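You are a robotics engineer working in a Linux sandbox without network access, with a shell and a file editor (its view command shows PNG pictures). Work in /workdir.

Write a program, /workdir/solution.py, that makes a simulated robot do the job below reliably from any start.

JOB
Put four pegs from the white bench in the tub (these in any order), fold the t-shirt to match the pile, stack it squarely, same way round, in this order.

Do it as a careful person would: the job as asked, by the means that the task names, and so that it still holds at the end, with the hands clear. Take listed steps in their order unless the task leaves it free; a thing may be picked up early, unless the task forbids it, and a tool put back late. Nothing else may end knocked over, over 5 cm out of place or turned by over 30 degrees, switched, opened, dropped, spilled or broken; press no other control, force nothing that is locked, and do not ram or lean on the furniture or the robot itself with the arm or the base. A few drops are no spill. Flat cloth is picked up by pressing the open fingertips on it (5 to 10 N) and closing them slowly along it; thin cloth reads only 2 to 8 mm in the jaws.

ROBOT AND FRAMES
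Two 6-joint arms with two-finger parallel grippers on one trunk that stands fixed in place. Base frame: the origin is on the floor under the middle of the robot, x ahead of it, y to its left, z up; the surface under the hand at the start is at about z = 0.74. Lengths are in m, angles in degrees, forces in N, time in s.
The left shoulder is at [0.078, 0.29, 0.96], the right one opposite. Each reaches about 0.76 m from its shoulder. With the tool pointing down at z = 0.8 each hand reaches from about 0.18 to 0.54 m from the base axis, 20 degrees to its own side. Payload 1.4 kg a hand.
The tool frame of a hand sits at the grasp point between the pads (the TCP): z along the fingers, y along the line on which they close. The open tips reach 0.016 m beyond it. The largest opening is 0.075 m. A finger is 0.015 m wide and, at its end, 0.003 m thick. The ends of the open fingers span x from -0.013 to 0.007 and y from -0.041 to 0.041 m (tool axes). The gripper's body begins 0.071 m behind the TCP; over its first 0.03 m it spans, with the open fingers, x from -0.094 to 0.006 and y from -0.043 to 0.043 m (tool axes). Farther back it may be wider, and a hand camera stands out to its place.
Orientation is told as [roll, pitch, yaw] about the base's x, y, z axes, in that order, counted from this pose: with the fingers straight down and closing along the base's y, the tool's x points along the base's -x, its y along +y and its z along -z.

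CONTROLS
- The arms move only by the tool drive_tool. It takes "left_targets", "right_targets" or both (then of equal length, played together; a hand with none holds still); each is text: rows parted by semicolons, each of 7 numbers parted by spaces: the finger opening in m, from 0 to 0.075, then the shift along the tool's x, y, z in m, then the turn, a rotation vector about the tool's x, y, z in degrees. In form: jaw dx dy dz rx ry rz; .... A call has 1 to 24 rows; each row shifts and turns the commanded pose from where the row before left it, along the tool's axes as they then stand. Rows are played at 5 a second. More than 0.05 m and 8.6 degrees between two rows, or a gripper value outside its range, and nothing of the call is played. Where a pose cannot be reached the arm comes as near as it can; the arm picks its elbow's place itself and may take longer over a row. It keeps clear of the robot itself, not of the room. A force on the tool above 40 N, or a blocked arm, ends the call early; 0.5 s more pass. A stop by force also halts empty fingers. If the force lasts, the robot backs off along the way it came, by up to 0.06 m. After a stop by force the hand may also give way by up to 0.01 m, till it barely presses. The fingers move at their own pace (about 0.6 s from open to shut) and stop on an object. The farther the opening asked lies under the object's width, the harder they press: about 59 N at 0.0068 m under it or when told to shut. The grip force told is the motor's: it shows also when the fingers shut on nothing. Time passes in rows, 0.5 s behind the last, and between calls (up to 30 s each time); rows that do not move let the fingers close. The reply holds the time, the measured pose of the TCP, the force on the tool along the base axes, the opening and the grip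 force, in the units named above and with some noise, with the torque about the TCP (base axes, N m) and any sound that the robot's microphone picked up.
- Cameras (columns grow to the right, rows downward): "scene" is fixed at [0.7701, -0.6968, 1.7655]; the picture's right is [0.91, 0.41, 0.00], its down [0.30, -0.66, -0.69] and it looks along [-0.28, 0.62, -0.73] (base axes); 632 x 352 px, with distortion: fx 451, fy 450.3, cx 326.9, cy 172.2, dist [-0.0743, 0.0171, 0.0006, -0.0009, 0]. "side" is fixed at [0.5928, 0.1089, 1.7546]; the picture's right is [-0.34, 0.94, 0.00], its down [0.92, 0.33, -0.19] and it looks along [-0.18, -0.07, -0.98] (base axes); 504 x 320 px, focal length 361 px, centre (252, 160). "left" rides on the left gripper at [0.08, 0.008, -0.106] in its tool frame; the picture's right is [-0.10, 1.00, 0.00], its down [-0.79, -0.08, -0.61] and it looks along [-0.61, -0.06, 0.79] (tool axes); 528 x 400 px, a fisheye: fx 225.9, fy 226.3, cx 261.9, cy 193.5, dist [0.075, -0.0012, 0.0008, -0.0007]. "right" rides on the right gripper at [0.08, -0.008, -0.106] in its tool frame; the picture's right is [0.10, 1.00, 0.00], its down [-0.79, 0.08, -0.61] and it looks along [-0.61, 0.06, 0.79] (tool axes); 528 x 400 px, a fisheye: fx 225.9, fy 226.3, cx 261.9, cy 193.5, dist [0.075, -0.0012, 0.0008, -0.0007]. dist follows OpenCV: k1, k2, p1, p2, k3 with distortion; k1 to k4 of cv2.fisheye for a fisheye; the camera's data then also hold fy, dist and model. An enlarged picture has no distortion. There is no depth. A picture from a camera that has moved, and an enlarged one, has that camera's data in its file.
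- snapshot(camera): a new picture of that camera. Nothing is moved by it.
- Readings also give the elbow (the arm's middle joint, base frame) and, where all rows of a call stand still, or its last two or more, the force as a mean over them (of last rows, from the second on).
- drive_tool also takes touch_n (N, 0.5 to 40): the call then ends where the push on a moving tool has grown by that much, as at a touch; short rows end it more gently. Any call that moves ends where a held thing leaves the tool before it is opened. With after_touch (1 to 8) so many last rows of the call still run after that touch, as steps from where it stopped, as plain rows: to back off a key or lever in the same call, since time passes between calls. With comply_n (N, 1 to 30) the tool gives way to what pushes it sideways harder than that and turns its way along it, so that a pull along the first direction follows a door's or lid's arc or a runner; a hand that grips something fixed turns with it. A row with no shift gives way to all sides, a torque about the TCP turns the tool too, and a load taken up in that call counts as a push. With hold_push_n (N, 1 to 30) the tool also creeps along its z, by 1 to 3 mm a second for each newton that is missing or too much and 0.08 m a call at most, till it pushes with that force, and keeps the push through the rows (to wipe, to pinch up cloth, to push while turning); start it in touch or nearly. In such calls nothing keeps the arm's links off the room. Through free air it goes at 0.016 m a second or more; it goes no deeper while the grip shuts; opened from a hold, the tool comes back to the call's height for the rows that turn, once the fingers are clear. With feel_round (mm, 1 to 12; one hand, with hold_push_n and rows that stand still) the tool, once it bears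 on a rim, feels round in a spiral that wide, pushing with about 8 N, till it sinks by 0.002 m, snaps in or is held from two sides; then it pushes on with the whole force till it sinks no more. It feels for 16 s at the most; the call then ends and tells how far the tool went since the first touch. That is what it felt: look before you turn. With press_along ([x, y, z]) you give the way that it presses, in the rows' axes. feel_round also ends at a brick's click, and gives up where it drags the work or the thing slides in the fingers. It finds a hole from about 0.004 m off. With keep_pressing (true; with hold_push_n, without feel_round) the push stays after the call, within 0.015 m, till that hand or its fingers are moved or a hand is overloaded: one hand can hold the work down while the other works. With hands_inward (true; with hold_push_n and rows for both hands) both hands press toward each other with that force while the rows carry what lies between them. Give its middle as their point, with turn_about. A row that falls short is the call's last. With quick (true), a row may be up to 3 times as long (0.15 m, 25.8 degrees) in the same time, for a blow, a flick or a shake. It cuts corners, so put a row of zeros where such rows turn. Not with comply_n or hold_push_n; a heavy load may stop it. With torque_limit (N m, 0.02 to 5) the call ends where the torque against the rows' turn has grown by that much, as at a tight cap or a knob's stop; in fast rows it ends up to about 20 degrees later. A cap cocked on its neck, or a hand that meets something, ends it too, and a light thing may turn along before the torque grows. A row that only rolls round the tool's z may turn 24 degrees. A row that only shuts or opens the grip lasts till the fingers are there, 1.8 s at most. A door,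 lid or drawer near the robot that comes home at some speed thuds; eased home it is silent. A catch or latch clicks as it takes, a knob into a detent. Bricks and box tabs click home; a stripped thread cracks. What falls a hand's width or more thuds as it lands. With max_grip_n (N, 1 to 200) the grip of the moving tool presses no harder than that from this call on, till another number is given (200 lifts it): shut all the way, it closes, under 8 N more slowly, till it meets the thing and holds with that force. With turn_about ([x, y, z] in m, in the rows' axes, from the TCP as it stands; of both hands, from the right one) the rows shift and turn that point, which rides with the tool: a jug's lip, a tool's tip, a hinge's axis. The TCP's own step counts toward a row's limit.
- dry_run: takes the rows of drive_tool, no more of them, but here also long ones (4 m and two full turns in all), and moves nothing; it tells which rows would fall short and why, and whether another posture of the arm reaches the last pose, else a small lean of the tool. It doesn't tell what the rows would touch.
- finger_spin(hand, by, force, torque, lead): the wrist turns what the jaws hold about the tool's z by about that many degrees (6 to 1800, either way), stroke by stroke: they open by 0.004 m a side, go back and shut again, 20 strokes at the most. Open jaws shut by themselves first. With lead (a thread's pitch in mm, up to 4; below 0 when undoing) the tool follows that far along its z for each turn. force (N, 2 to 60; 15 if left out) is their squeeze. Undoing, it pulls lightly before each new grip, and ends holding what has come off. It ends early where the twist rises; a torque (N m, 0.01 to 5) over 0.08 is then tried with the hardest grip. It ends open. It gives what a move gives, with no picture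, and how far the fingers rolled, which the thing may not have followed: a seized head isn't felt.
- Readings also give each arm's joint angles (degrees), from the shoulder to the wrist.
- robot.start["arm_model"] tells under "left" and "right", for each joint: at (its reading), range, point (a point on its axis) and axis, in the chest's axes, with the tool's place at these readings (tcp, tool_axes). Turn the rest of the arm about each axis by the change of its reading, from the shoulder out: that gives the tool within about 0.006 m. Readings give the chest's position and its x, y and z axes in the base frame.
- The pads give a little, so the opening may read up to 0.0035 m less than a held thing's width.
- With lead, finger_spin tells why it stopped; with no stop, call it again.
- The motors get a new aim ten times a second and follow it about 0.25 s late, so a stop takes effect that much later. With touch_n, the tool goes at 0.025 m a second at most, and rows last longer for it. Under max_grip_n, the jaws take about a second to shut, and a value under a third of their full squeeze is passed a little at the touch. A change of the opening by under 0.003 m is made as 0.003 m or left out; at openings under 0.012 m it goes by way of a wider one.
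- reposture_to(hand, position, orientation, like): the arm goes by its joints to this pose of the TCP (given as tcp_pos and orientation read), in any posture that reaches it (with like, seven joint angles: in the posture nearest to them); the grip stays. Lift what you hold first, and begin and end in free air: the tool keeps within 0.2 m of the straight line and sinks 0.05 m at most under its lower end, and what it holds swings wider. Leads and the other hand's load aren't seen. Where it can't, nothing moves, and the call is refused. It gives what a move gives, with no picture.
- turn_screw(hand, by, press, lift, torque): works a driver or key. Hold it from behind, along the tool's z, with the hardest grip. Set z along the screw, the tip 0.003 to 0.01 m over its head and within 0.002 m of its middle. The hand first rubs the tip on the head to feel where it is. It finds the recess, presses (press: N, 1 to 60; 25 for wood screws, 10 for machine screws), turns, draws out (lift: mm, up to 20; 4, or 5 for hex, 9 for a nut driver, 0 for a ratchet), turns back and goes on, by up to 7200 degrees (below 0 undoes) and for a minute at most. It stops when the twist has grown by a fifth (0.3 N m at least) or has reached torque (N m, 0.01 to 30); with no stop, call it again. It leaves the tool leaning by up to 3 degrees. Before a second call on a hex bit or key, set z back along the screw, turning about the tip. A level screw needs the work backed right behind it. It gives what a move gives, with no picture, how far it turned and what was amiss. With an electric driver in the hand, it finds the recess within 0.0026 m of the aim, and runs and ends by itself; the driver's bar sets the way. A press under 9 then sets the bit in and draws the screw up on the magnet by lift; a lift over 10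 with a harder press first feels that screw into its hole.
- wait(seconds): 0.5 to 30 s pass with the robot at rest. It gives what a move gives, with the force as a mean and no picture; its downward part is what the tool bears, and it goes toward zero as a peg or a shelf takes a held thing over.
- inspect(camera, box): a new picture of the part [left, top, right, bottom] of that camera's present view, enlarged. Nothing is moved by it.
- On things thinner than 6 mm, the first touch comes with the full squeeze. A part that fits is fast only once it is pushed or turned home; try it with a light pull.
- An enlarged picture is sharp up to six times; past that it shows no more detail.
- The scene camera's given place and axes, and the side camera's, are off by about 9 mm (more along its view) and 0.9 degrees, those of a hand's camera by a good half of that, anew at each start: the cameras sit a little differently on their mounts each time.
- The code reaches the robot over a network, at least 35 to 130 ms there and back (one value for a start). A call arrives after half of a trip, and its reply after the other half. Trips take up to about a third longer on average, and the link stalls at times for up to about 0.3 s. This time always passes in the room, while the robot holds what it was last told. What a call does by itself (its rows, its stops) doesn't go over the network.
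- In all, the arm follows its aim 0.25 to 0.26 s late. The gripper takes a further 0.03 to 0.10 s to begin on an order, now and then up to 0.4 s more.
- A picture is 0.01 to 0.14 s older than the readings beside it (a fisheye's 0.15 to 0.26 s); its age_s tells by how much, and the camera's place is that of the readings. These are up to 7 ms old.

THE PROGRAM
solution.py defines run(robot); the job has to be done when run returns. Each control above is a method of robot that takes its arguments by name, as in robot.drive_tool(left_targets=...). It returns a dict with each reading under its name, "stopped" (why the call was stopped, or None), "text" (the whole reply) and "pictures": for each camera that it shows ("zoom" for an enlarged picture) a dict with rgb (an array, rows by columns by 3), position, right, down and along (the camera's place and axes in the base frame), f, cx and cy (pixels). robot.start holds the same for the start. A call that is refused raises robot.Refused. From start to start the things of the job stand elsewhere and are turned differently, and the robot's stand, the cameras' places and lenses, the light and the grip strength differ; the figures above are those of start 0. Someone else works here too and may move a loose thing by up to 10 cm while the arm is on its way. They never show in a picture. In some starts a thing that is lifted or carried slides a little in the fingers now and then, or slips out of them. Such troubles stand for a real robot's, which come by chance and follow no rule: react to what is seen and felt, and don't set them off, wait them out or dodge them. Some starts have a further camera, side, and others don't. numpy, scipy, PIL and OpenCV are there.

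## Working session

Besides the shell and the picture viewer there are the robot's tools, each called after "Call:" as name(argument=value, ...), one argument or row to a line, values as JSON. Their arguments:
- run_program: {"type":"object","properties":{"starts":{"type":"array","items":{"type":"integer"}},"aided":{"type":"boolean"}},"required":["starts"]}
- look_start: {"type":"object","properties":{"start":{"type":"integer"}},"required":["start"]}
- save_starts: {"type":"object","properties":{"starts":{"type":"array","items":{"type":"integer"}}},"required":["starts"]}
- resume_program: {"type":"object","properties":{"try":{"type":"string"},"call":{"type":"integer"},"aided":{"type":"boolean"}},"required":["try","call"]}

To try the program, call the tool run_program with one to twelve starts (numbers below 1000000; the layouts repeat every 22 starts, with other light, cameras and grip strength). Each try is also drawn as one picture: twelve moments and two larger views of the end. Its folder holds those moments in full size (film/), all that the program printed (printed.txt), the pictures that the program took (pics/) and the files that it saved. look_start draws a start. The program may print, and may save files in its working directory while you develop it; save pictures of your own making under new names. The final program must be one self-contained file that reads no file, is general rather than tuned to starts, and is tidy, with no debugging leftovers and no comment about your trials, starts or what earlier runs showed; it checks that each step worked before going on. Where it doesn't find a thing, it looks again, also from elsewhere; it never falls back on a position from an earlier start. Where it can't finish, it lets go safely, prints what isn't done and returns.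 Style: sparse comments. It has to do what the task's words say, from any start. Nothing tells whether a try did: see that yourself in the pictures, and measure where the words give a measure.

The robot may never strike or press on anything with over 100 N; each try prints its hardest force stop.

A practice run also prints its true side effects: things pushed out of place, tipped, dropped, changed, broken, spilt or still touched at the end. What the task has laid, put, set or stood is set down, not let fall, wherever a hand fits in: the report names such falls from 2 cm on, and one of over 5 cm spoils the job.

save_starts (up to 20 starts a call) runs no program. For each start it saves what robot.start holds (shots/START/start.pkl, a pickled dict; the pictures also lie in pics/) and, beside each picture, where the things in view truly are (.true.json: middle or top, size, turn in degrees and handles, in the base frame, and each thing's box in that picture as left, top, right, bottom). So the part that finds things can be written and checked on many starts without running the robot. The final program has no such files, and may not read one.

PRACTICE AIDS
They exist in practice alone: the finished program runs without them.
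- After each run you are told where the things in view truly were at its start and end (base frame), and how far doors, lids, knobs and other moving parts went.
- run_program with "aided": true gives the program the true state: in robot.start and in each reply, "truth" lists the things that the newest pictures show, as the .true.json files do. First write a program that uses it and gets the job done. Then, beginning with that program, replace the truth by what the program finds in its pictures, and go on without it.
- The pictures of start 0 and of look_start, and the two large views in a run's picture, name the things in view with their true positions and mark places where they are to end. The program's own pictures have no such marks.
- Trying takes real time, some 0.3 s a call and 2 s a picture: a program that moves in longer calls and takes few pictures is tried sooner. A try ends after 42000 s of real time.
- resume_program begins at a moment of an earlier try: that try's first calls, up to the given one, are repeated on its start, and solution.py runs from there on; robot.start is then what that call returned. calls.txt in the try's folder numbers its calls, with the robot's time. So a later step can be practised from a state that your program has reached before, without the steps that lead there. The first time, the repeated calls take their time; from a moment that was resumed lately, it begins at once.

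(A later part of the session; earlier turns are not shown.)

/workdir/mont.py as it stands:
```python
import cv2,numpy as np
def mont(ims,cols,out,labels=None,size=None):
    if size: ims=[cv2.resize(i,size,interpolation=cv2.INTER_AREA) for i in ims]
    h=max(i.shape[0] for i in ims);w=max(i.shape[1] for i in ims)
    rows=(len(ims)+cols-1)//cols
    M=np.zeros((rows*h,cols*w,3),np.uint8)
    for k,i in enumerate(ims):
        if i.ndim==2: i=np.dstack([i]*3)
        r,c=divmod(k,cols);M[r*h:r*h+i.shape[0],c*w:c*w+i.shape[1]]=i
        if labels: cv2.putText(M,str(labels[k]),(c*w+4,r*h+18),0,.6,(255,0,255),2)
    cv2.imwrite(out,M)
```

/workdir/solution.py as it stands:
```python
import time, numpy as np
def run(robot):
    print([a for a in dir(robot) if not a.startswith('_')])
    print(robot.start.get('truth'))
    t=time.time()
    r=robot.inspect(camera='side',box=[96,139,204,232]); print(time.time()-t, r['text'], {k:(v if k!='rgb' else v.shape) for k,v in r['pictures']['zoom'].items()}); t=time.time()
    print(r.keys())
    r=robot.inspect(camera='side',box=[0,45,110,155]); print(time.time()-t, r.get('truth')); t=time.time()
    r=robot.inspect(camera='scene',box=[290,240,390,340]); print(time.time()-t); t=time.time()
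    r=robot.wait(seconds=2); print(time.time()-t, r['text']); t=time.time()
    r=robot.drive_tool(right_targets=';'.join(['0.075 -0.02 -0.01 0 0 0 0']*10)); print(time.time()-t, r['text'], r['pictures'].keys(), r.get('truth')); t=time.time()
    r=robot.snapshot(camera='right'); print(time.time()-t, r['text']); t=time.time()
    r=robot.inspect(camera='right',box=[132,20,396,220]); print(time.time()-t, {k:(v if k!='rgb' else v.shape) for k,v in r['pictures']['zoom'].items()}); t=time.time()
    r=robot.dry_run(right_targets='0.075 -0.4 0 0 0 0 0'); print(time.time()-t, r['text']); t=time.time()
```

Call:
run_program(
  starts=[0],
  aided=true,
)

```text
start 0: the program ran to its end; ended at 5 s after 8 calls; force stops 0; side effects: none; picture: runs/003_start0/film.png
truly, at the start (base frame, m): peg middle [0.587, 0.206, 0.748], turned 98.0 degrees; peg tub top [0.368, 0.313, 0.744], turned 165.0 degrees; peg middle [0.347, -0.192, 0.748], turned -151.0 degrees; peg middle [0.732, 0.043, 0.748], turned -71.0 degrees; peg middle [0.485, 0.067, 0.748], turned -86.0 degrees; teal t-shirt middle [0.564, -0.202, 0.77], its own corners (two of the hem, then the upper outer ends) [[0.483, -0.195, 0.742], [0.557, -0.232, 0.745], [0.566, -0.288, 0.741], [0.494, -0.123, 0.741]], the middle of its top edge [0.665, -0.209, 0.749], 18% lying open; tub middle [0.368, 0.313, 0.765], turned 165.0 degrees
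truly, at the end (base frame, m): peg middle [0.587, 0.206, 0.748], turned 98.0 degrees; peg tub top [0.368, 0.313, 0.744], turned 165.0 degrees; peg middle [0.347, -0.192, 0.748], turned -151.0 degrees; peg middle [0.732, 0.043, 0.748], turned -71.0 degrees; peg middle [0.485, 0.067, 0.748], turned -86.0 degrees; teal t-shirt middle [0.564, -0.202, 0.77], its own corners (two of the hem, then the upper outer ends) [[0.483, -0.195, 0.742], [0.557, -0.232, 0.745], [0.566, -0.288, 0.741], [0.494, -0.123, 0.741]], the middle of its top edge [0.665, -0.209, 0.749], 18% lying open; tub middle [0.368, 0.313, 0.765], turned 165.0 degrees
.0055]
left_orientation: [-0.5, 0.0, -0.1]
left_contact_force: [-1.4, -0.5, 0.5]
left_wrist_torque: [-0.02, -0.02, -0.01]
left_gripper_width: 0.075
left_grasp_force: 0.1
left_joint angles: [28.3, 11.3, 0.0, 86.4, 82.1, 89.6, 28.3]
left_elbow: [0.1229, 0.266, 1.2189]
right_tcp_pos: [0.425, -0.1677, 0.978]
right_orientation: [0.0, 0.2, 0.0]
right_contact_force: [-3.2, -1.3, -1.3]
right_wrist_torque: [-0.02, -0.01, 0.01]
right_gripper_width: 0.075
right_grasp_force: 0.0
right_joint angles: [17.9, 38.4, 0.0, 53.7, 88.2, 90.0, 17.9]
right_elbow: [0.235, -0.2429, 1.1671]
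right hand out of reach, approached as far as the arm can: row 6 (row 6: joint 4 at its end (1 is at the shoulder); short by 0.007 m and 0.0 degrees)
right joints allow a turn about the tool's z of: [100.0, -140.0]
chest position: [-0.0, 0.0001, 0.96]
chest axes: [[1.0, 0.0, 0.0], [0.0, 1.0, 0.0], [0.0, 0.0, 1.0]] dict_keys([]) [{'name': 'peg', 'centre': [0.587, 0.206, 0.748], 'size': [0.078, 0.018, 0.016], 'yaw': 98.0, 'tilt': 0, 'foot_top_z': [0.74, 0.756]}, {'name': 'peg tub', 'top': [0.368, 0.313, 0.744], 'size': [0.124, 0.104], 'yaw': 165.0}, {'name': 'peg', 'centre': [0.347, -0.192, 0.748], 'size': [0.078, 0.018, 0.016], 'yaw': -151.0, 'tilt': 0, 'foot_top_z': [0.74, 0.756]}, {'name': 'peg', 'centre': [0.732, 0.043, 0.748], 'size': [0.078, 0.018, 0.016], 'yaw': -71.0, 'tilt': 0, 'foot_top_z': [0.74, 0.756]}, {'name': 'peg', 'centre': [0.485, 0.067, 0.748], 'size': [0.078, 0.018, 0.016], 'yaw': -86.0, 'tilt': 0, 'foot_top_z': [0.74, 0.756]}, {'name': 'teal t-shirt', 'centre': [0.564, -0.202, 0.77], 'corners': [[0.681, -0.218, 0.746], [0.546, -0.102, 0.749], [0.455, -0.124, 0.755], [0.572, -0.307, 0.753]], 'top_z': 0.828, 'own_corners': [[0.483, -0.195, 0.742], [0.557, -0.232, 0.745], [0.566, -0.288, 0.741], [0.494, -0.123, 0.741]], 'lies_open': 0.18, 'neck': [0.665, -0.209, 0.749]}, {'name': 'tub', 'centre': [0.368, 0.313, 0.765], 'size': [0.13, 0.11, 0.05], 'yaw': 165.0, 'tilt': 0, 'foot_top_z': [0.74, 0.79]}]
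1.6372339725494385 taken
1.3294305801391602 {'position': array([ 0.3469, -0.1749,  1.0856]), 'right': array([-0.0972,  0.9953, -0.001 ]), 'down': array([0.7886, 0.0777, 0.6099]), 'along': array([ 0.6071,  0.0585, -0.7925]), 'f': 339.7, 'cx': 258.6, 'cy': 415.8, 'age_s': 0.185, 'rgb': (528, 528, 3)}
0.512242317199707 right hand would fall short: row 1 (row 1: joint 4 at its end (1 is at the shoulder); short by 0.397 m and 0.0 degrees; no clear posture reaches the last pose from here)
```

```bash
cd /workdir; ls -R runs/003_start0; cut -c1-700 runs/003_start0/printed.txt | head -40; cat runs/003_start0/calls.txt; python3 -c "
from mont import *
import glob
f=sorted(glob.glob('runs/003_start0/pics/*zoom*.png'));print(f)
mont([cv2.imread(x) for x in f],2,'v/a.png')"
```

```text
runs/003_start0:
calls.txt
film
film.png
pics
printed.txt
solution.py

runs/003_start0/film:
00_0s.png
01_0s.png
02_0s.png
03_5s.png
04_5s.png
05_5s.png
06_5s.png
07_5s.png
08_5s.png
09_5s.png
10_5s.png
11_5s.png

runs/003_start0/pics:
000_left.json
000_left.png
000_right.json
000_right.png
000_scene.json
000_scene.png
000_side.json
000_side.png
001_zoom.json
001_zoom.png
002_zoom.json
002_zoom.png
003_zoom.json
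003_zoom.png
006_right.json
006_right.png
007_zoom.json
007_zoom.png
['Refused', 'start']
[{'name': 'peg', 'centre': [0.587, 0.206, 0.748], 'size': [0.078, 0.018, 0.016], 'yaw': 98.0, 'tilt': 0, 'foot_top_z': [0.74, 0.756]}, {'name': 'peg tub', 'top': [0.368, 0.313, 0.744], 'size': [0.124, 0.104], 'yaw': 165.0}, {'name': 'peg', 'centre': [0.347, -0.192, 0.748], 'size': [0.078, 0.018, 0.016], 'yaw': -151.0, 'tilt': 0, 'foot_top_z': [0.74, 0.756]}, {'name': 'peg', 'centre': [0.732, 0.043, 0.748], 'size': [0.078, 0.018, 0.016], 'yaw': -71.0, 'tilt': 0, 'foot_top_z': [0.74, 0.756]}, {'name': 'peg', 'centre': [0.485, 0.067, 0.748], 'size': [0.078, 0.018, 0.016], 'yaw': -86.0, 'tilt': 0, 'foot_top_z': [0.74, 0.756]}, {'name': 'teal t-shirt', 'centre': [0.564, -0.202, 0.77], 'corners': 
1.056999683380127 3.44 times; it has an f, cx and cy of its own {'position': array([0.5928, 0.1089, 1.7546]), 'right': array([-0.3398,  0.9405,  0.    ]), 'down': array([ 0.9229,  0.3334, -0.1925]), 'along': array([-0.181 , -0.0654, -0.9813]), 'f': 1242.3, 'cx': 603.0, 'cy': 72.3, 'age_s': 0.065, 'rgb': (320, 504, 3)}
dict_keys(['stopped', 'text', '3.44 times; it has an f, cx and cy of its own', 'truth', 'pictures'])
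0.882774829864502 [{'name': 'peg', 'centre': [0.587, 0.206, 0.748], 'size': [0.078, 0.018, 0.016], 'yaw': 98.0, 'tilt': 0, 'foot_top_z': [0.74, 0.756]}, {'name': 'peg tub', 'top': [0.368, 0.313, 0.744], 'size': [0.124, 0.104], 'yaw': 165.0}, {'name': 'peg', 'centre': [0.347, -0.192, 0.748], 'size': [0.078, 0.018, 0.016], 'yaw': -151.0, 'tilt': 0, 'foot_top_z': [0.74, 0.756]}, {'name': 'peg', 'centre': [0.732, 0.043, 0.748], 'size': [0.078, 0.018, 0.016], 'yaw': -71.0, 'tilt': 0, 'foot_top_z': [0.74, 0.756]}, {'name': 'peg', 'centre': [0.485, 0.067, 0.748], 'size': [0.078, 0.018, 0.016], 'yaw': -86.0, 'tilt': 0, 'foot_top_z': [0.74, 0.756]}, {'name': 'teal t-shirt', 'centre': [0.564, -0.202, 
1.2872881889343262
6.371792793273926 time_s: 2.9
left_tcp_pos: [0.3002, 0.1453, 1.0055]
left_orientation: [-0.5, 0.0, -0.1]
left_contact_force: [0.5, -0.6, -0.3]
left_mean force: [-0.07, -0.14, 0.08]
left_wrist_torque: [-0.01, -0.01, 0.03]
left_gripper_width: 0.075
left_grasp_force: 0.0
left_joint angles: [28.3, 11.3, 0.0, 86.4, 82.1, 89.6, 28.3]
left_elbow: [0.1229, 0.266, 1.2189]
right_tcp_pos: [0.3134, -0.1122, 0.979]
right_orientation: [0.0, 0.4, 0.1]
right_contact_force: [-0.9, -0.4, 0.3]
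right_mean force: [-0.03, -0.07, 0.03]
right_wrist_torque: [0.01, 0.03, -0.01]
right_gripper_width: 0.075
right_grasp_force: 0.1
right_joint angles: [32.2, 17.9, 0.0, 84.1, 78.3, 89.8, 32.1]
right_elbow: [0.146, -0.2462, 1.2111]
chest position: [-0.0, 0.0001, 0.96]
chest axes: [[1.0, 0.0, 0.0], [0.0, 1.0, 0.0], [0.0, 0.0, 1.0]]
4.182233095169067 time_s: 4.8
left_tcp_pos: [0.3002, 0.1452, 1.0055]
left_orientation: [-0.5, 0.0, -0.1]
left_contact_force: [-1.4, -0.5, 0.5]
left_wrist_torque: [-0.02, -0.02, -0.01]
left_gripper_width: 0.075
left_grasp_force: 0.1
left_joint angles: [28.3, 11.3, 0.0, 86.4, 82.1, 89.6, 28.3]
left_elbow: [0.1229, 0.266, 1.2189]
right_tcp_pos: [0.425, -0.1677, 0.978]
right_orientation: [0.0, 0.2, 0.0]
right_contact_force: [-3.2, -1.3, -1.3]
right_wrist_torque: [-0.02, -0.01, 0.01]
1 0.1 s inspect
2 0.2 s inspect
3 0.3 s inspect
4 2.9 s wait
5 4.8 s drive_tool
6 4.9 s snapshot
7 5.0 s inspect
8 5.1 s dry_run
['runs/003_start0/pics/001_zoom.png', 'runs/003_start0/pics/002_zoom.png', 'runs/003_start0/pics/003_zoom.png', 'runs/003_start0/pics/007_zoom.png']
```

View /workdir/v/a.png

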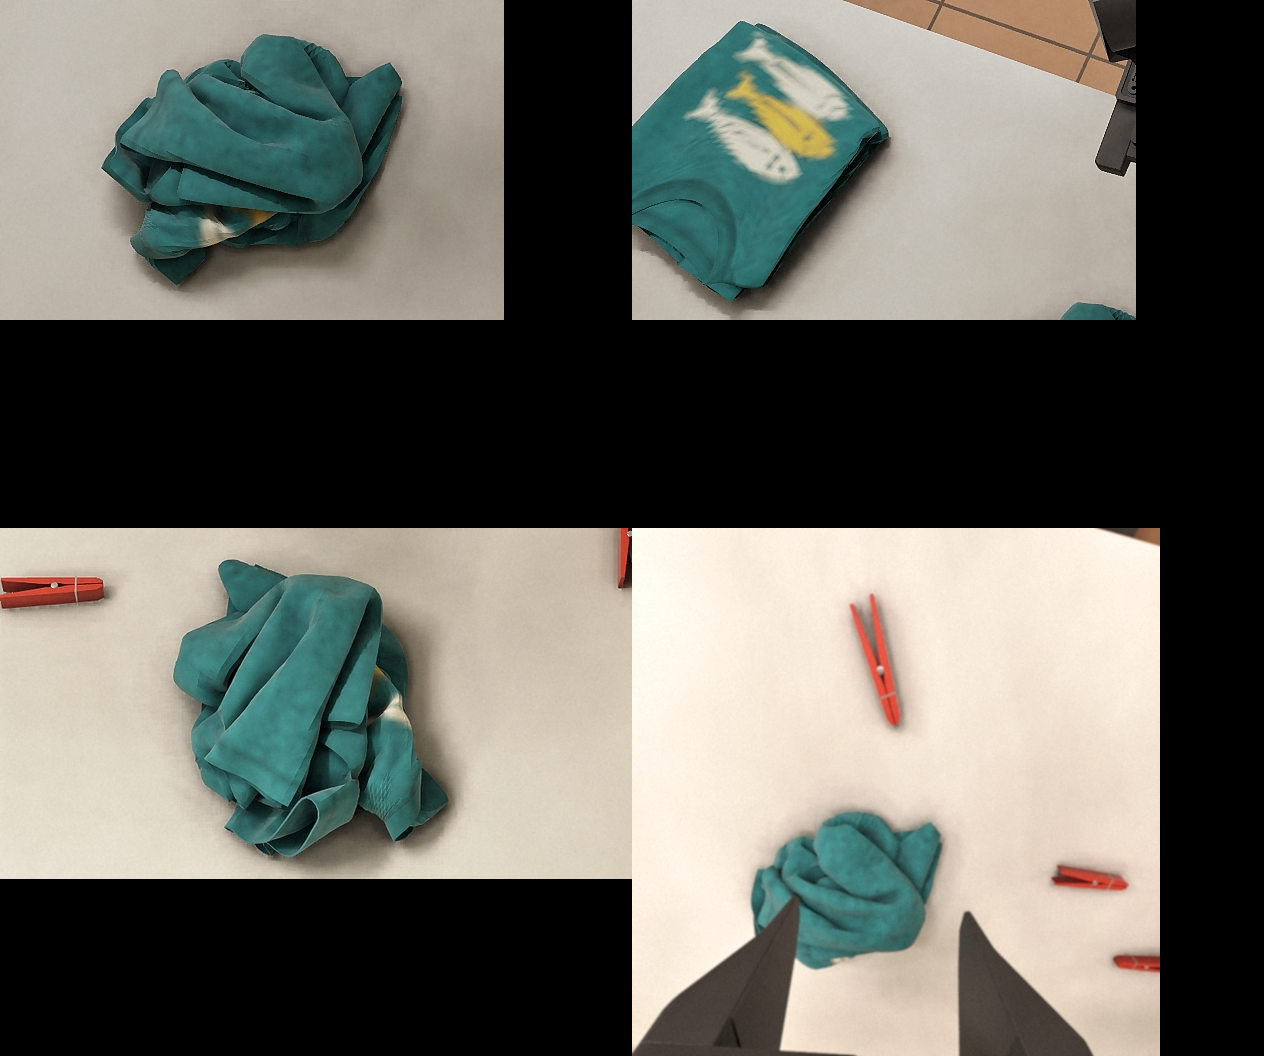

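```bash
cd /workdir; mkdir -p src
python3 - <<'E'
import pickle,numpy as np
np.set_printoptions(precision=4,suppress=True)
for s in (0,5,21):
  d=pickle.load(open(f'shots/{s}/start.pkl','rb'))
  for h in('left','right'):
    m=d['arm_model'][h];P=np.array(m['point']);A=np.array(m['axis']);T=np.array(m['tool_axes']);tcp=np.array(m['tcp'])
    # wrist centre
    M=np.c_[A[5],-A[6]];t=np.linalg.lstsq(M,P[6]-P[5],rcond=None)[0];W=P[5]+t[0]*A[5]
    rad=(P[1]-P[0]);rad[2]=0;r0=np.linalg.norm(rad);rad=np.cross(A[1],[0,0,1])
    ang=lambda v:np.degrees(np.arctan2(v[2],v@rad))
    print(h,m['at'],r0.round(4),[np.linalg.norm(v).round(4) for v in(P[3]-P[1],P[4]-P[3],W-P[4])],T@(tcp-W),[(ang(v)).round(2) for v in(P[3]-P[1],P[4]-P[3],W-P[4])],np.degrees(np.arctan2(rad[1],rad[0])).round(2),((W-P[0])@A[1]).round(4), (A[5]@(W-P[4])).round(4))
E
```

```text
left [28.35, 11.27, 0.0, 86.38, 82.1, 89.56, 28.29] 0.02 [np.float64(0.264), np.float64(0.2522), np.float64(0.0741)] [ 0.0441 -0.0001  0.1662] [np.float64(78.73), np.float64(6.12), np.float64(-89.73)] -28.35 0.0 0.0
right [32.17, 17.88, 0.0, 84.1, 78.35, 89.82, 32.11] 0.02 [np.float64(0.2639), np.float64(0.2523), np.float64(0.0741)] [ 0.044  -0.0001  0.1662] [np.float64(72.12), np.float64(1.79), np.float64(-90.29)] 32.17 0.0 -0.0
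left [31.21, 16.29, 0.0, 80.58, 82.91, 89.76, 31.04] 0.02 [np.float64(0.264), np.float64(0.2522), np.float64(0.074)] [ 0.0441 -0.      0.1663] [np.float64(73.71), np.float64(6.88), np.float64(-89.74)] -31.21 0.0 0.0001
right [27.59, 10.78, 0.0, 82.2, 87.25, 89.79, 27.46] 0.02 [np.float64(0.264), np.float64(0.2523), np.float64(0.0739)] [0.0439 0.     0.1663] [np.float64(79.22), np.float64(10.78), np.float64(-90.27)] 27.59 -0.0 0.0001
left [-58.92, 0.79, 0.0, 103.92, 74.85, 90.67, -58.59] 0.02 [np.float64(0.264), np.float64(0.2522), np.float64(0.074)] [ 0.044  -0.      0.1663] [np.float64(89.21), np.float64(-0.95), np.float64(-89.51)] 58.92 -0.0 0.0001
right [52.62, 35.08, 0.0, 59.01, 86.12, 90.16, 52.33] 0.02 [np.float64(0.2641), np.float64(0.2523), np.float64(0.074)] [0.044  0.0001 0.1663] [np.float64(54.92), np.float64(9.65), np.float64(-90.24)] 52.62 -0.0 0.0
```

Call:
save_starts(
  starts=[100,257,1001,2024,5003,9999,12345,31337,54321,77777,100001,200003,333333,444445,500000,612345,777001,850000,900001,999999],
)

```text
shots/100: start.pkl, pics/000_scene.true.json, pics/000_right.true.json, pics/000_left.true.json, pics/000_side.true.json
shots/257: start.pkl, pics/000_scene.true.json, pics/000_right.true.json, pics/000_left.true.json, pics/000_side.true.json
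shots/1001: start.pkl, pics/000_scene.true.json, pics/000_right.true.json, pics/000_left.true.json, pics/000_side.true.json
shots/2024: start.pkl, pics/000_scene.true.json, pics/000_right.true.json, pics/000_left.true.json, pics/000_side.true.json
shots/5003: start.pkl, pics/000_scene.true.json, pics/000_right.true.json, pics/000_left.true.json, pics/000_side.true.json
shots/9999: start.pkl, pics/000_scene.true.json, pics/000_right.true.json, pics/000_left.true.json, pics/000_side.true.json
shots/12345: start.pkl, pics/000_scene.true.json, pics/000_right.true.json, pics/000_left.true.json, pics/000_side.true.json
shots/31337: start.pkl, pics/000_scene.true.json, pics/000_right.true.json, pics/000_left.true.json, pics/000_side.true.json
shots/54321: start.pkl, pics/000_scene.true.json, pics/000_right.true.json, pics/000_left.true.json, pics/000_side.true.json
shots/77777: start.pkl, pics/000_scene.true.json, pics/000_right.true.json, pics/000_left.true.json, pics/000_side.true.json
shots/100001: start.pkl, pics/000_scene.true.json, pics/000_right.true.json, pics/000_left.true.json, pics/000_side.true.json
shots/200003: start.pkl, pics/000_scene.true.json, pics/000_right.true.json, pics/000_left.true.json, pics/000_side.true.json
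shots/333333: start.pkl, pics/000_scene.true.json, pics/000_right.true.json, pics/000_left.true.json, pics/000_side.true.json
shots/444445: start.pkl, pics/000_scene.true.json, pics/000_right.true.json, pics/000_left.true.json, pics/000_side.true.json
shots/500000: start.pkl, pics/000_scene.true.json, pics/000_right.true.json, pics/000_left.true.json, pics/000_side.true.json
shots/612345: start.pkl, pics/000_scene.true.json, pics/000_right.true.json, pics/000_left.true.json, pics/000_side.true.json
shots/777001: start.pkl, pics/000_scene.true.json, pics/000_right.true.json, pics/000_left.true.json, pics/000_side.true.json
shots/850000: start.pkl, pics/000_scene.true.json, pics/000_right.true.json, pics/000_left.true.json, pics/000_side.true.json
shots/900001: start.pkl, pics/000_scene.true.json, pics/000_right.true.json, pics/000_left.true.json, pics/000_side.true.json
shots/999999: start.pkl, pics/000_scene.true.json, pics/000_right.true.json, pics/000_left.true.json, pics/000_side.true.json
```

```bash
cd /workdir; cat > src/a_kin.py <<'E'
import cv2
import numpy as np
from scipy import ndimage, optimize
from scipy.spatial import cKDTree
from scipy.spatial.transform import Rotation

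HANDS = ("left", "right")
SIGN = {"left": 1.0, "right": -1.0}
OTHER = {"left": "right", "right": "left"}
UP = np.array([0.0, 0.0, 1.0])
DOWNWARD = np.diag([-1.0, 1.0, -1.0])
BENCH = 0.74
OPEN = 0.075
TIP = 0.016


class Failure(Exception):
    """A step could not be done."""


# ---------------------------------------------------------------- geometry

def unit(v):
    v = np.asarray(v, float)
    return v / (np.linalg.norm(v, axis=-1, keepdims=True) + 1e-12)


def norm(v):
    return np.linalg.norm(v, axis=-1)


def wrap(angle, period=360.0):
    return (angle + period / 2) % period - period / 2


def heading(v):
    return float(np.degrees(np.arctan2(v[1], v[0])))


def way(angle):
    return np.array([np.cos(np.radians(angle)), np.sin(np.radians(angle))])


def at(xy, z):
    return np.array([xy[0], xy[1], z], float)


def turn(vector):
    return Rotation.from_rotvec(np.array(vector, float), degrees=True).as_matrix()


def turn_of(matrix):
    return Rotation.from_matrix(matrix).as_rotvec(degrees=True)


def facing(yaw, lean=0.0, toward=None):
    """Tool axes: fingers down, turned by yaw, then with the tips leant toward a heading."""
    toward = yaw if toward is None else toward
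    return turn(at(way(toward - 90), 0) * lean) @ turn(UP * yaw) @ DOWNWARD


class Arm:
    """Kinematics of one arm, from the robot's arm model."""

    def __init__(self, hand, model, chest):
        self.hand = hand
        keep = [0, 1, 3, 4, 5, 6]
        self.q0 = np.array(model["at"], float)[keep]
        self.range = np.array(model["range"], float)[keep]
        self.point = np.array(model["point"], float)[keep] + chest
        self.axis = unit(np.array(model["axis"], float)[keep])
        self.tcp0 = np.array(model["tcp"], float) + chest
        self.axes0 = Rotation.from_matrix(np.array(model["tool_axes"], float).T).as_matrix()
        p, a = self.point, self.axis
        along = np.linalg.lstsq(np.c_[a[4], -a[5]], p[5] - p[4], rcond=None)[0][0]
        wrist = p[4] + along * a[4]
        self.base = p[0][:2]
        self.offset = self.axes0.T @ (self.tcp0 - wrist)
        self.shoulder = np.array([norm(p[1][:2] - self.base), p[1][2]])
        self.links = [norm(p[2] - p[1]), norm(p[3] - p[2]), norm(wrist - p[3])]
        out = at(unit(wrist[:2] - self.base), 0)
        self.sense = np.sign([a[0][2], 1, 1, 1, a[4] @ np.cross(unit(wrist - p[3]), np.cross(UP, out)),
                              a[5] @ self.axes0[:, 2]])
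        self.zero = np.zeros(6)
        self.zero = self.q0 - self.solve(self.tcp0, self.axes0)[0]

    def forward(self, q):
        rot, shift = np.eye(3), np.zeros(3)
        for point, axis, change in zip(self.point, self.axis, np.asarray(q) - self.q0):
            step = turn(axis * change)
            rot, shift = rot @ step, rot @ (point - step @ point) + shift
        return rot @ self.tcp0 + shift, rot @ self.axes0

    def solve(self, pos, axes):
        """Joint angles for a pose, and the room (degrees) left to the nearest limit."""
        wrist = pos - axes @ self.offset
        flat = wrist[:2] - self.base
        radius = np.hypot(*flat) + 1e-9
        c, s = flat / radius
        x, _, z = (np.array([[c, s, 0], [-s, c, 0], [0, 0, 1]]) @ axes).T
        pitch, side = np.arctan2(-z[2], z[0]), np.arcsin(np.clip(z[1], -1, 1))
        cp, sp = np.cos(pitch), np.sin(pitch)
        roll = np.arctan2(x[0] * z[1] * cp + x[1] * (z[2] * sp - z[0] * cp) - x[2] * z[1] * sp,
                          x[0] * sp + x[2] * cp)
        upper, fore, last = self.links
        r, h = radius - last * cp - self.shoulder[0], wrist[2] + last * sp - self.shoulder[1]
        cos_bend = (r * r + h * h - upper ** 2 - fore ** 2) / (2 * upper * fore)
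        bend = np.arccos(np.clip(cos_bend, -1, 1))
        first = -np.arctan2(h, r) - np.arctan2(fore * np.sin(bend), upper + fore * np.cos(bend))
        raw = np.degrees([np.arctan2(s, c), first, bend, pitch - first - bend, side, roll])
        middle = self.range.mean(1)
        q = middle + wrap(self.zero + self.sense * raw - middle)
        room = min((q - self.range[:, 0]).min(), (self.range[:, 1] - q).min())
        return q, room - 200 * max(cos_bend - 1, 0)

    def bearing(self, xy):
        return heading(np.asarray(xy)[:2] - self.base)
E
cat > src/b_cam.py <<'E'
# ---------------------------------------------------------------- cameras

class View:
    """One picture with its lens and its (correctable) pose."""

    def __init__(self, picture, name):
        self.name = name
        self.rgb = np.ascontiguousarray(picture["rgb"], np.uint8)
        self.pos = np.array(picture["position"], float)
        axes = np.array([picture["right"], picture["down"], picture["along"]], float).T
        self.axes = Rotation.from_matrix(axes).as_matrix()
        self.told = (self.pos.copy(), self.axes.copy())
        self.focal = np.array([picture["f"], picture.get("fy", picture["f"])], float)
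        self.centre = np.array([picture["cx"], picture["cy"]], float) - 0.5
        self.model = picture.get("model")
        self.dist = np.array(picture.get("dist", np.zeros(5)), float)
        self.size = np.array(self.rgb.shape[1::-1])

    def _bend(self, xy):
        k, r2 = self.dist, (xy ** 2).sum(-1, keepdims=True)
        x, y = xy[..., :1], xy[..., 1:]
        shear = np.concatenate([2 * k[2] * x * y + k[3] * (r2 + 2 * x * x),
                                k[2] * (r2 + 2 * y * y) + 2 * k[3] * x * y], -1)
        return xy * (1 + r2 * (k[0] + r2 * (k[1] + r2 * k[4]))) + shear

    def _spread(self, angle):
        k, a2 = self.dist, angle ** 2
        return angle * (1 + a2 * (k[0] + a2 * (k[1] + a2 * (k[2] + a2 * k[3]))))

    def project(self, points):
        c = (np.asarray(points, float) - self.pos) @ self.axes
        if self.model == "fisheye":
            r = norm(c[..., :2])[..., None] + 1e-12
            angle = np.arctan2(r, c[..., 2:])
            xy, seen = c[..., :2] / r * self._spread(angle), angle < 1.05
        else:
            xy = c[..., :2] / np.maximum(c[..., 2:], 1e-6)
            seen = norm(xy)[..., None] < 1.6
            xy = self._bend(np.clip(xy, -2, 2))
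        return np.where(seen, xy * self.focal + self.centre, -1e4)

    def local_rays(self, pixels):
        goal = (np.asarray(pixels, float) - self.centre) / self.focal
        if self.model == "fisheye":
            r = norm(goal)[..., None] + 1e-12
            angle = r.copy()
            for _ in range(12):
                angle += 0.8 * (r - self._spread(angle))
            return np.concatenate([goal / r * np.sin(angle), np.cos(angle)], -1)
        xy = goal.copy()
        for _ in range(10):
            xy += goal - self._bend(xy)
        return unit(np.concatenate([xy, np.ones_like(xy[..., :1])], -1))

    def ground(self, pixels, z=BENCH):
        rays = self.local_rays(pixels) @ self.axes.T
        return (self.pos + rays * ((z - self.pos[2]) / np.minimum(rays[..., 2], -1e-3))[..., None])[..., :2]

    def inside(self, pixels, border=0):
        return ((pixels >= border) & (pixels <= self.size - 1 - border)).all(-1)
E
cat > dev.py <<'E'
import glob,pickle,json,sys,os
for _f in sorted(glob.glob('/workdir/src/[a-y]_*.py')): exec(compile(open(_f).read(),_f,'exec'))
from mont import mont
np.set_printoptions(precision=4,suppress=True,linewidth=170)
def start(s): return pickle.load(open(f'/workdir/shots/{s}/start.pkl','rb'))
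def truth(s):
    T={}
    for f in glob.glob(f'/workdir/shots/{s}/pics/*.true.json'):
        for t in json.load(open(f))['things']:
            t.pop('box',None); T[json.dumps(t)]=t
    return list(T.values())
def load(png,name=None):
    d=json.load(open(png[:-4]+'.json'));d['rgb']=cv2.imread(png)[...,::-1]
    return View(d,name or png.split('_')[-1][:-4])
def ortho(v,x0=-.1,x1=1.1,y0=-1,y1=.7,res=.004,z=.74):
    X,Y=np.meshgrid(np.arange(x1,x0,-res),np.arange(y1,y0,-res),indexing='ij')
    p=v.project(np.dstack([X,Y,X*0+z])).astype(np.float32)
    return cv2.remap(v.rgb,p[...,0],p[...,1],cv2.INTER_LINEAR)[...,::-1].copy()
E
python3 - <<'E'
exec(open('dev.py').read())
d=start(0)
for h in HANDS:
    a=Arm(h,d['arm_model'][h],np.array(d['chest position']))
    rng=np.random.default_rng(0);e=[]
    for i in range(200):
        q=a.q0+rng.uniform(-25,25,6)
        e.append(a.solve(*a.forward(q))[0]-q)
    print(h,a.sense,a.zero,np.abs(e).max(0))
for s in [100, 257, 1001, 2024, 5003, 9999, 12345, 31337, 54321, 77777, 999999]:
    for t in truth(s):
        if t['name']=='teal t-shirt':
            c=np.array(t['centre']);n=np.array(t['neck'])-c
            a=np.arctan2(n[1],n[0]);R=np.array([[np.cos(a),np.sin(a)],[-np.sin(a),np.cos(a)]])
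            print(s,s%22,c,round(np.degrees(a)),((np.array(t['own_corners'])-c)[:,:2]@R.T).round(3).tolist())
ims=[]
for s in range(22):
    d=start(s);o=None
    for c in('right','scene','side'):
        v=View(d['pictures'][c],c);i=ortho(v,res=.005)
        o=i if o is None else np.where(i.sum(2,keepdims=True)>0,i,o)
    for x in np.arange(0,1.1,.2): cv2.line(o,(0,int((1.1-x)/.005)),(400,int((1.1-x)/.005)),(255,255,255) if abs(x)>.01 else (0,0,255),1)
    for y in np.arange(-.8,.7,.2): cv2.line(o,(int((.7-y)/.005),0),(int((.7-y)/.005),400),(255,255,255) if abs(y)>.01 else (0,0,255),1)
    ims.append(o)
mont(ims,5,'v/a.png',list(range(22)))
E
```

```text
left [-1.  1.  1.  1.  1. -1.] [  0.0028  89.9949  13.7786 -13.7743  89.9984 180.0106] [0.0056 0.0089 0.0155 0.0091 0.01   0.0052]
right [ 1.  1.  1.  1. -1.  1.] [ -0.0092  89.9938  13.7843 -13.7786  89.9939 179.9886] [0.004  0.0113 0.0266 0.0178 0.009  0.0047]
100 12 [ 0.558 -0.203  0.77 ] 27 [[-0.08, 0.002], [-0.004, -0.03], [0.008, -0.086], [-0.075, 0.074]]
257 15 [ 0.501 -0.102  0.77 ] 25 [[-0.081, 0.0], [-0.004, -0.031], [0.009, -0.086], [-0.076, 0.072]]
1001 11 [ 0.349 -0.216  0.77 ] 8 [[-0.081, 0.001], [-0.004, -0.031], [0.009, -0.086], [-0.076, 0.073]]
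2024 0 [ 0.564 -0.202  0.77 ] -4 [[-0.081, 0.001], [-0.005, -0.03], [0.008, -0.086], [-0.075, 0.074]]
5003 9 [ 0.46 -0.12  0.77] 16 [[-0.08, 0.001], [-0.004, -0.03], [0.009, -0.086], [-0.075, 0.073]]
9999 11 [ 0.349 -0.216  0.77 ] 8 [[-0.081, 0.001], [-0.004, -0.031], [0.009, -0.086], [-0.076, 0.073]]
12345 3 [ 0.343 -0.147  0.77 ] -21 [[-0.079, 0.0], [-0.003, -0.03], [0.01, -0.086], [-0.075, 0.073]]
31337 9 [ 0.46 -0.12  0.77] 16 [[-0.08, 0.001], [-0.004, -0.03], [0.009, -0.086], [-0.075, 0.073]]
54321 3 [ 0.343 -0.147  0.77 ] -21 [[-0.079, 0.0], [-0.003, -0.031], [0.01, -0.086], [-0.075, 0.073]]
77777 7 [ 0.432 -0.172  0.77 ] 10 [[-0.08, 0.0], [-0.004, -0.031], [0.01, -0.086], [-0.076, 0.073]]
999999 11 [ 0.349 -0.216  0.77 ] 8 [[-0.081, 0.001], [-0.004, -0.031], [0.009, -0.086], [-0.076, 0.073]]
```

View /workdir/v/a.png

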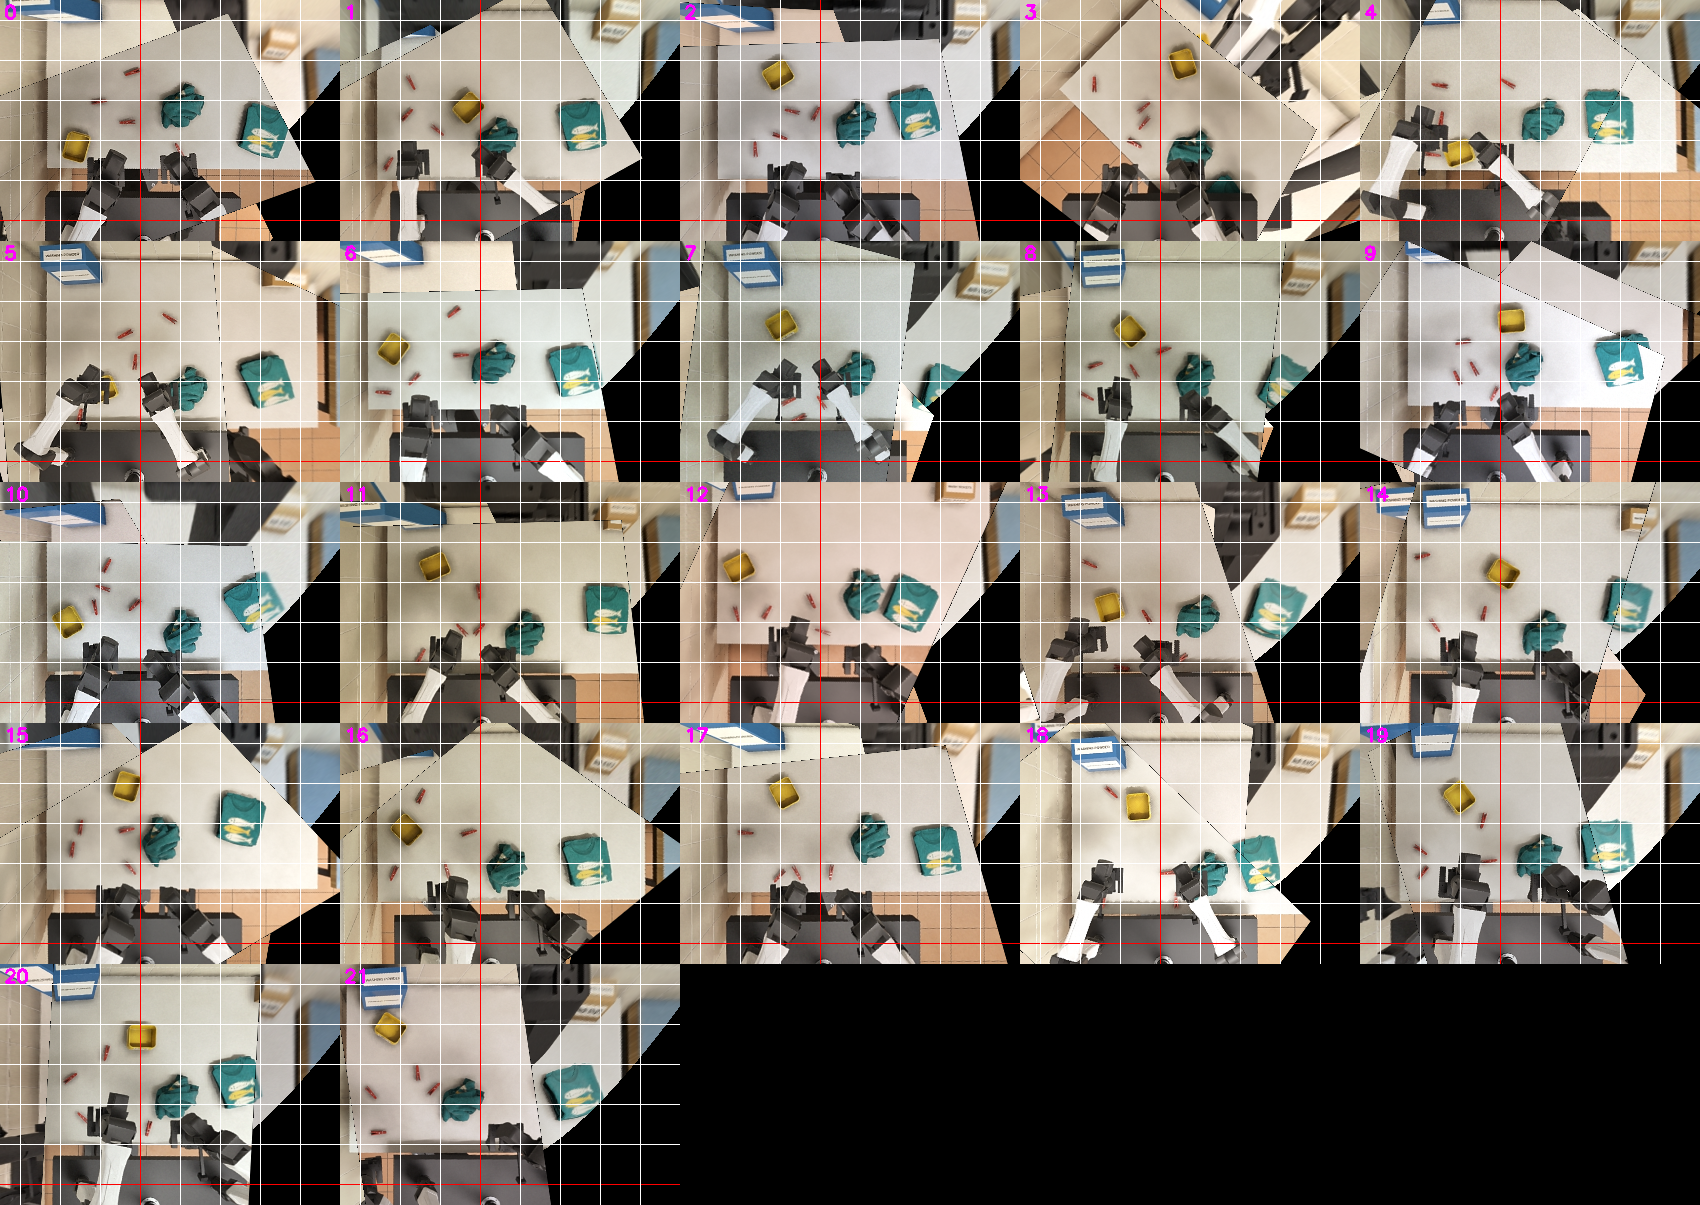

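```bash
cd /workdir; mkdir -p exp; cat > build.sh <<'E'
#!/bin/bash
# usage: build.sh main.py
cd /workdir; : > solution.py
for f in src/[a-y]_*.py "$@"; do cat $f >> solution.py; printf '\n\n' >> solution.py; done
python3 -m py_compile solution.py; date
E
chmod +x build.sh; cat > exp/e1.py <<'E'
import time
def run(robot):
    np.set_printoptions(precision=4,suppress=True,linewidth=170)
    T=[time.time()]
    def show(tag,r):
        print(tag,round(time.time()-T[0],1),r['time_s'],r['right_tcp_pos'],r['right_orientation'],r['right_contact_force'],r['right_gripper_width'],r['stopped'],[k for k in r if k not in robot.start and 'allow' not in k and 'mean' not in k]);T[0]=time.time()
    show('s',robot.start)
    D=lambda row,n,**k: robot.drive_tool(right_targets=';'.join([row]*n),**k)
    show('down .1',D('0.075 0 0 0.05 0 0 0',2))
    for i in range(2): show('zero',D('0.075 0 0 0 0 0 0',1))
    show('+y .1',D('0.075 0 0.05 0 0 0 0',2))
    for i in range(5): show('+x 2mm',D('0.075 -0.002 0 0 0 0 0',1))
    show('+x .09',D('0.075 -0.045 0 0 0 0 0',2))
    show('-x .1',D('0.075 0.05 0 0 0 0 0',2))
    show('+x .1 q',D('0.075 -0.1 0 0 0 0 0',1,quick=True))
    show('wait',robot.wait(seconds=.5))
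    show('-y .3 q',D('0.075 0 -0.149 0 0 0 0',2,quick=True))
    show('wait',robot.wait(seconds=.5))
    show('+y .3 q',D('0.075 0 0.099333 0 0 0 0',3,quick=True))
    show('down .1',D('0.075 0 0 0.05 0 0 0',2))
    r=D('0.075 0 0 0.005 0 0 0',12,touch_n=6);show('touch',r);print(r['text'])
    show('zero',D('0.075 0 0 0 0 0 0',2))
    r=D('0.075 0 0 0 0 0 0',4,hold_push_n=7);show('push',r);print(r['text'])
    show('up .1',D('0.075 0 0 -0.05 0 0 0',2))
    r=robot.reposture_to(hand='right',position=[.4,-.3,1.3],orientation=[0,-80,0]);show('rep',r);print(r['text'])
    show('zero',D('0.075 0 0 0 0 0 0',2))
E
./build.sh exp/e1.py
```

```text
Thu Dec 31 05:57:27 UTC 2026
```

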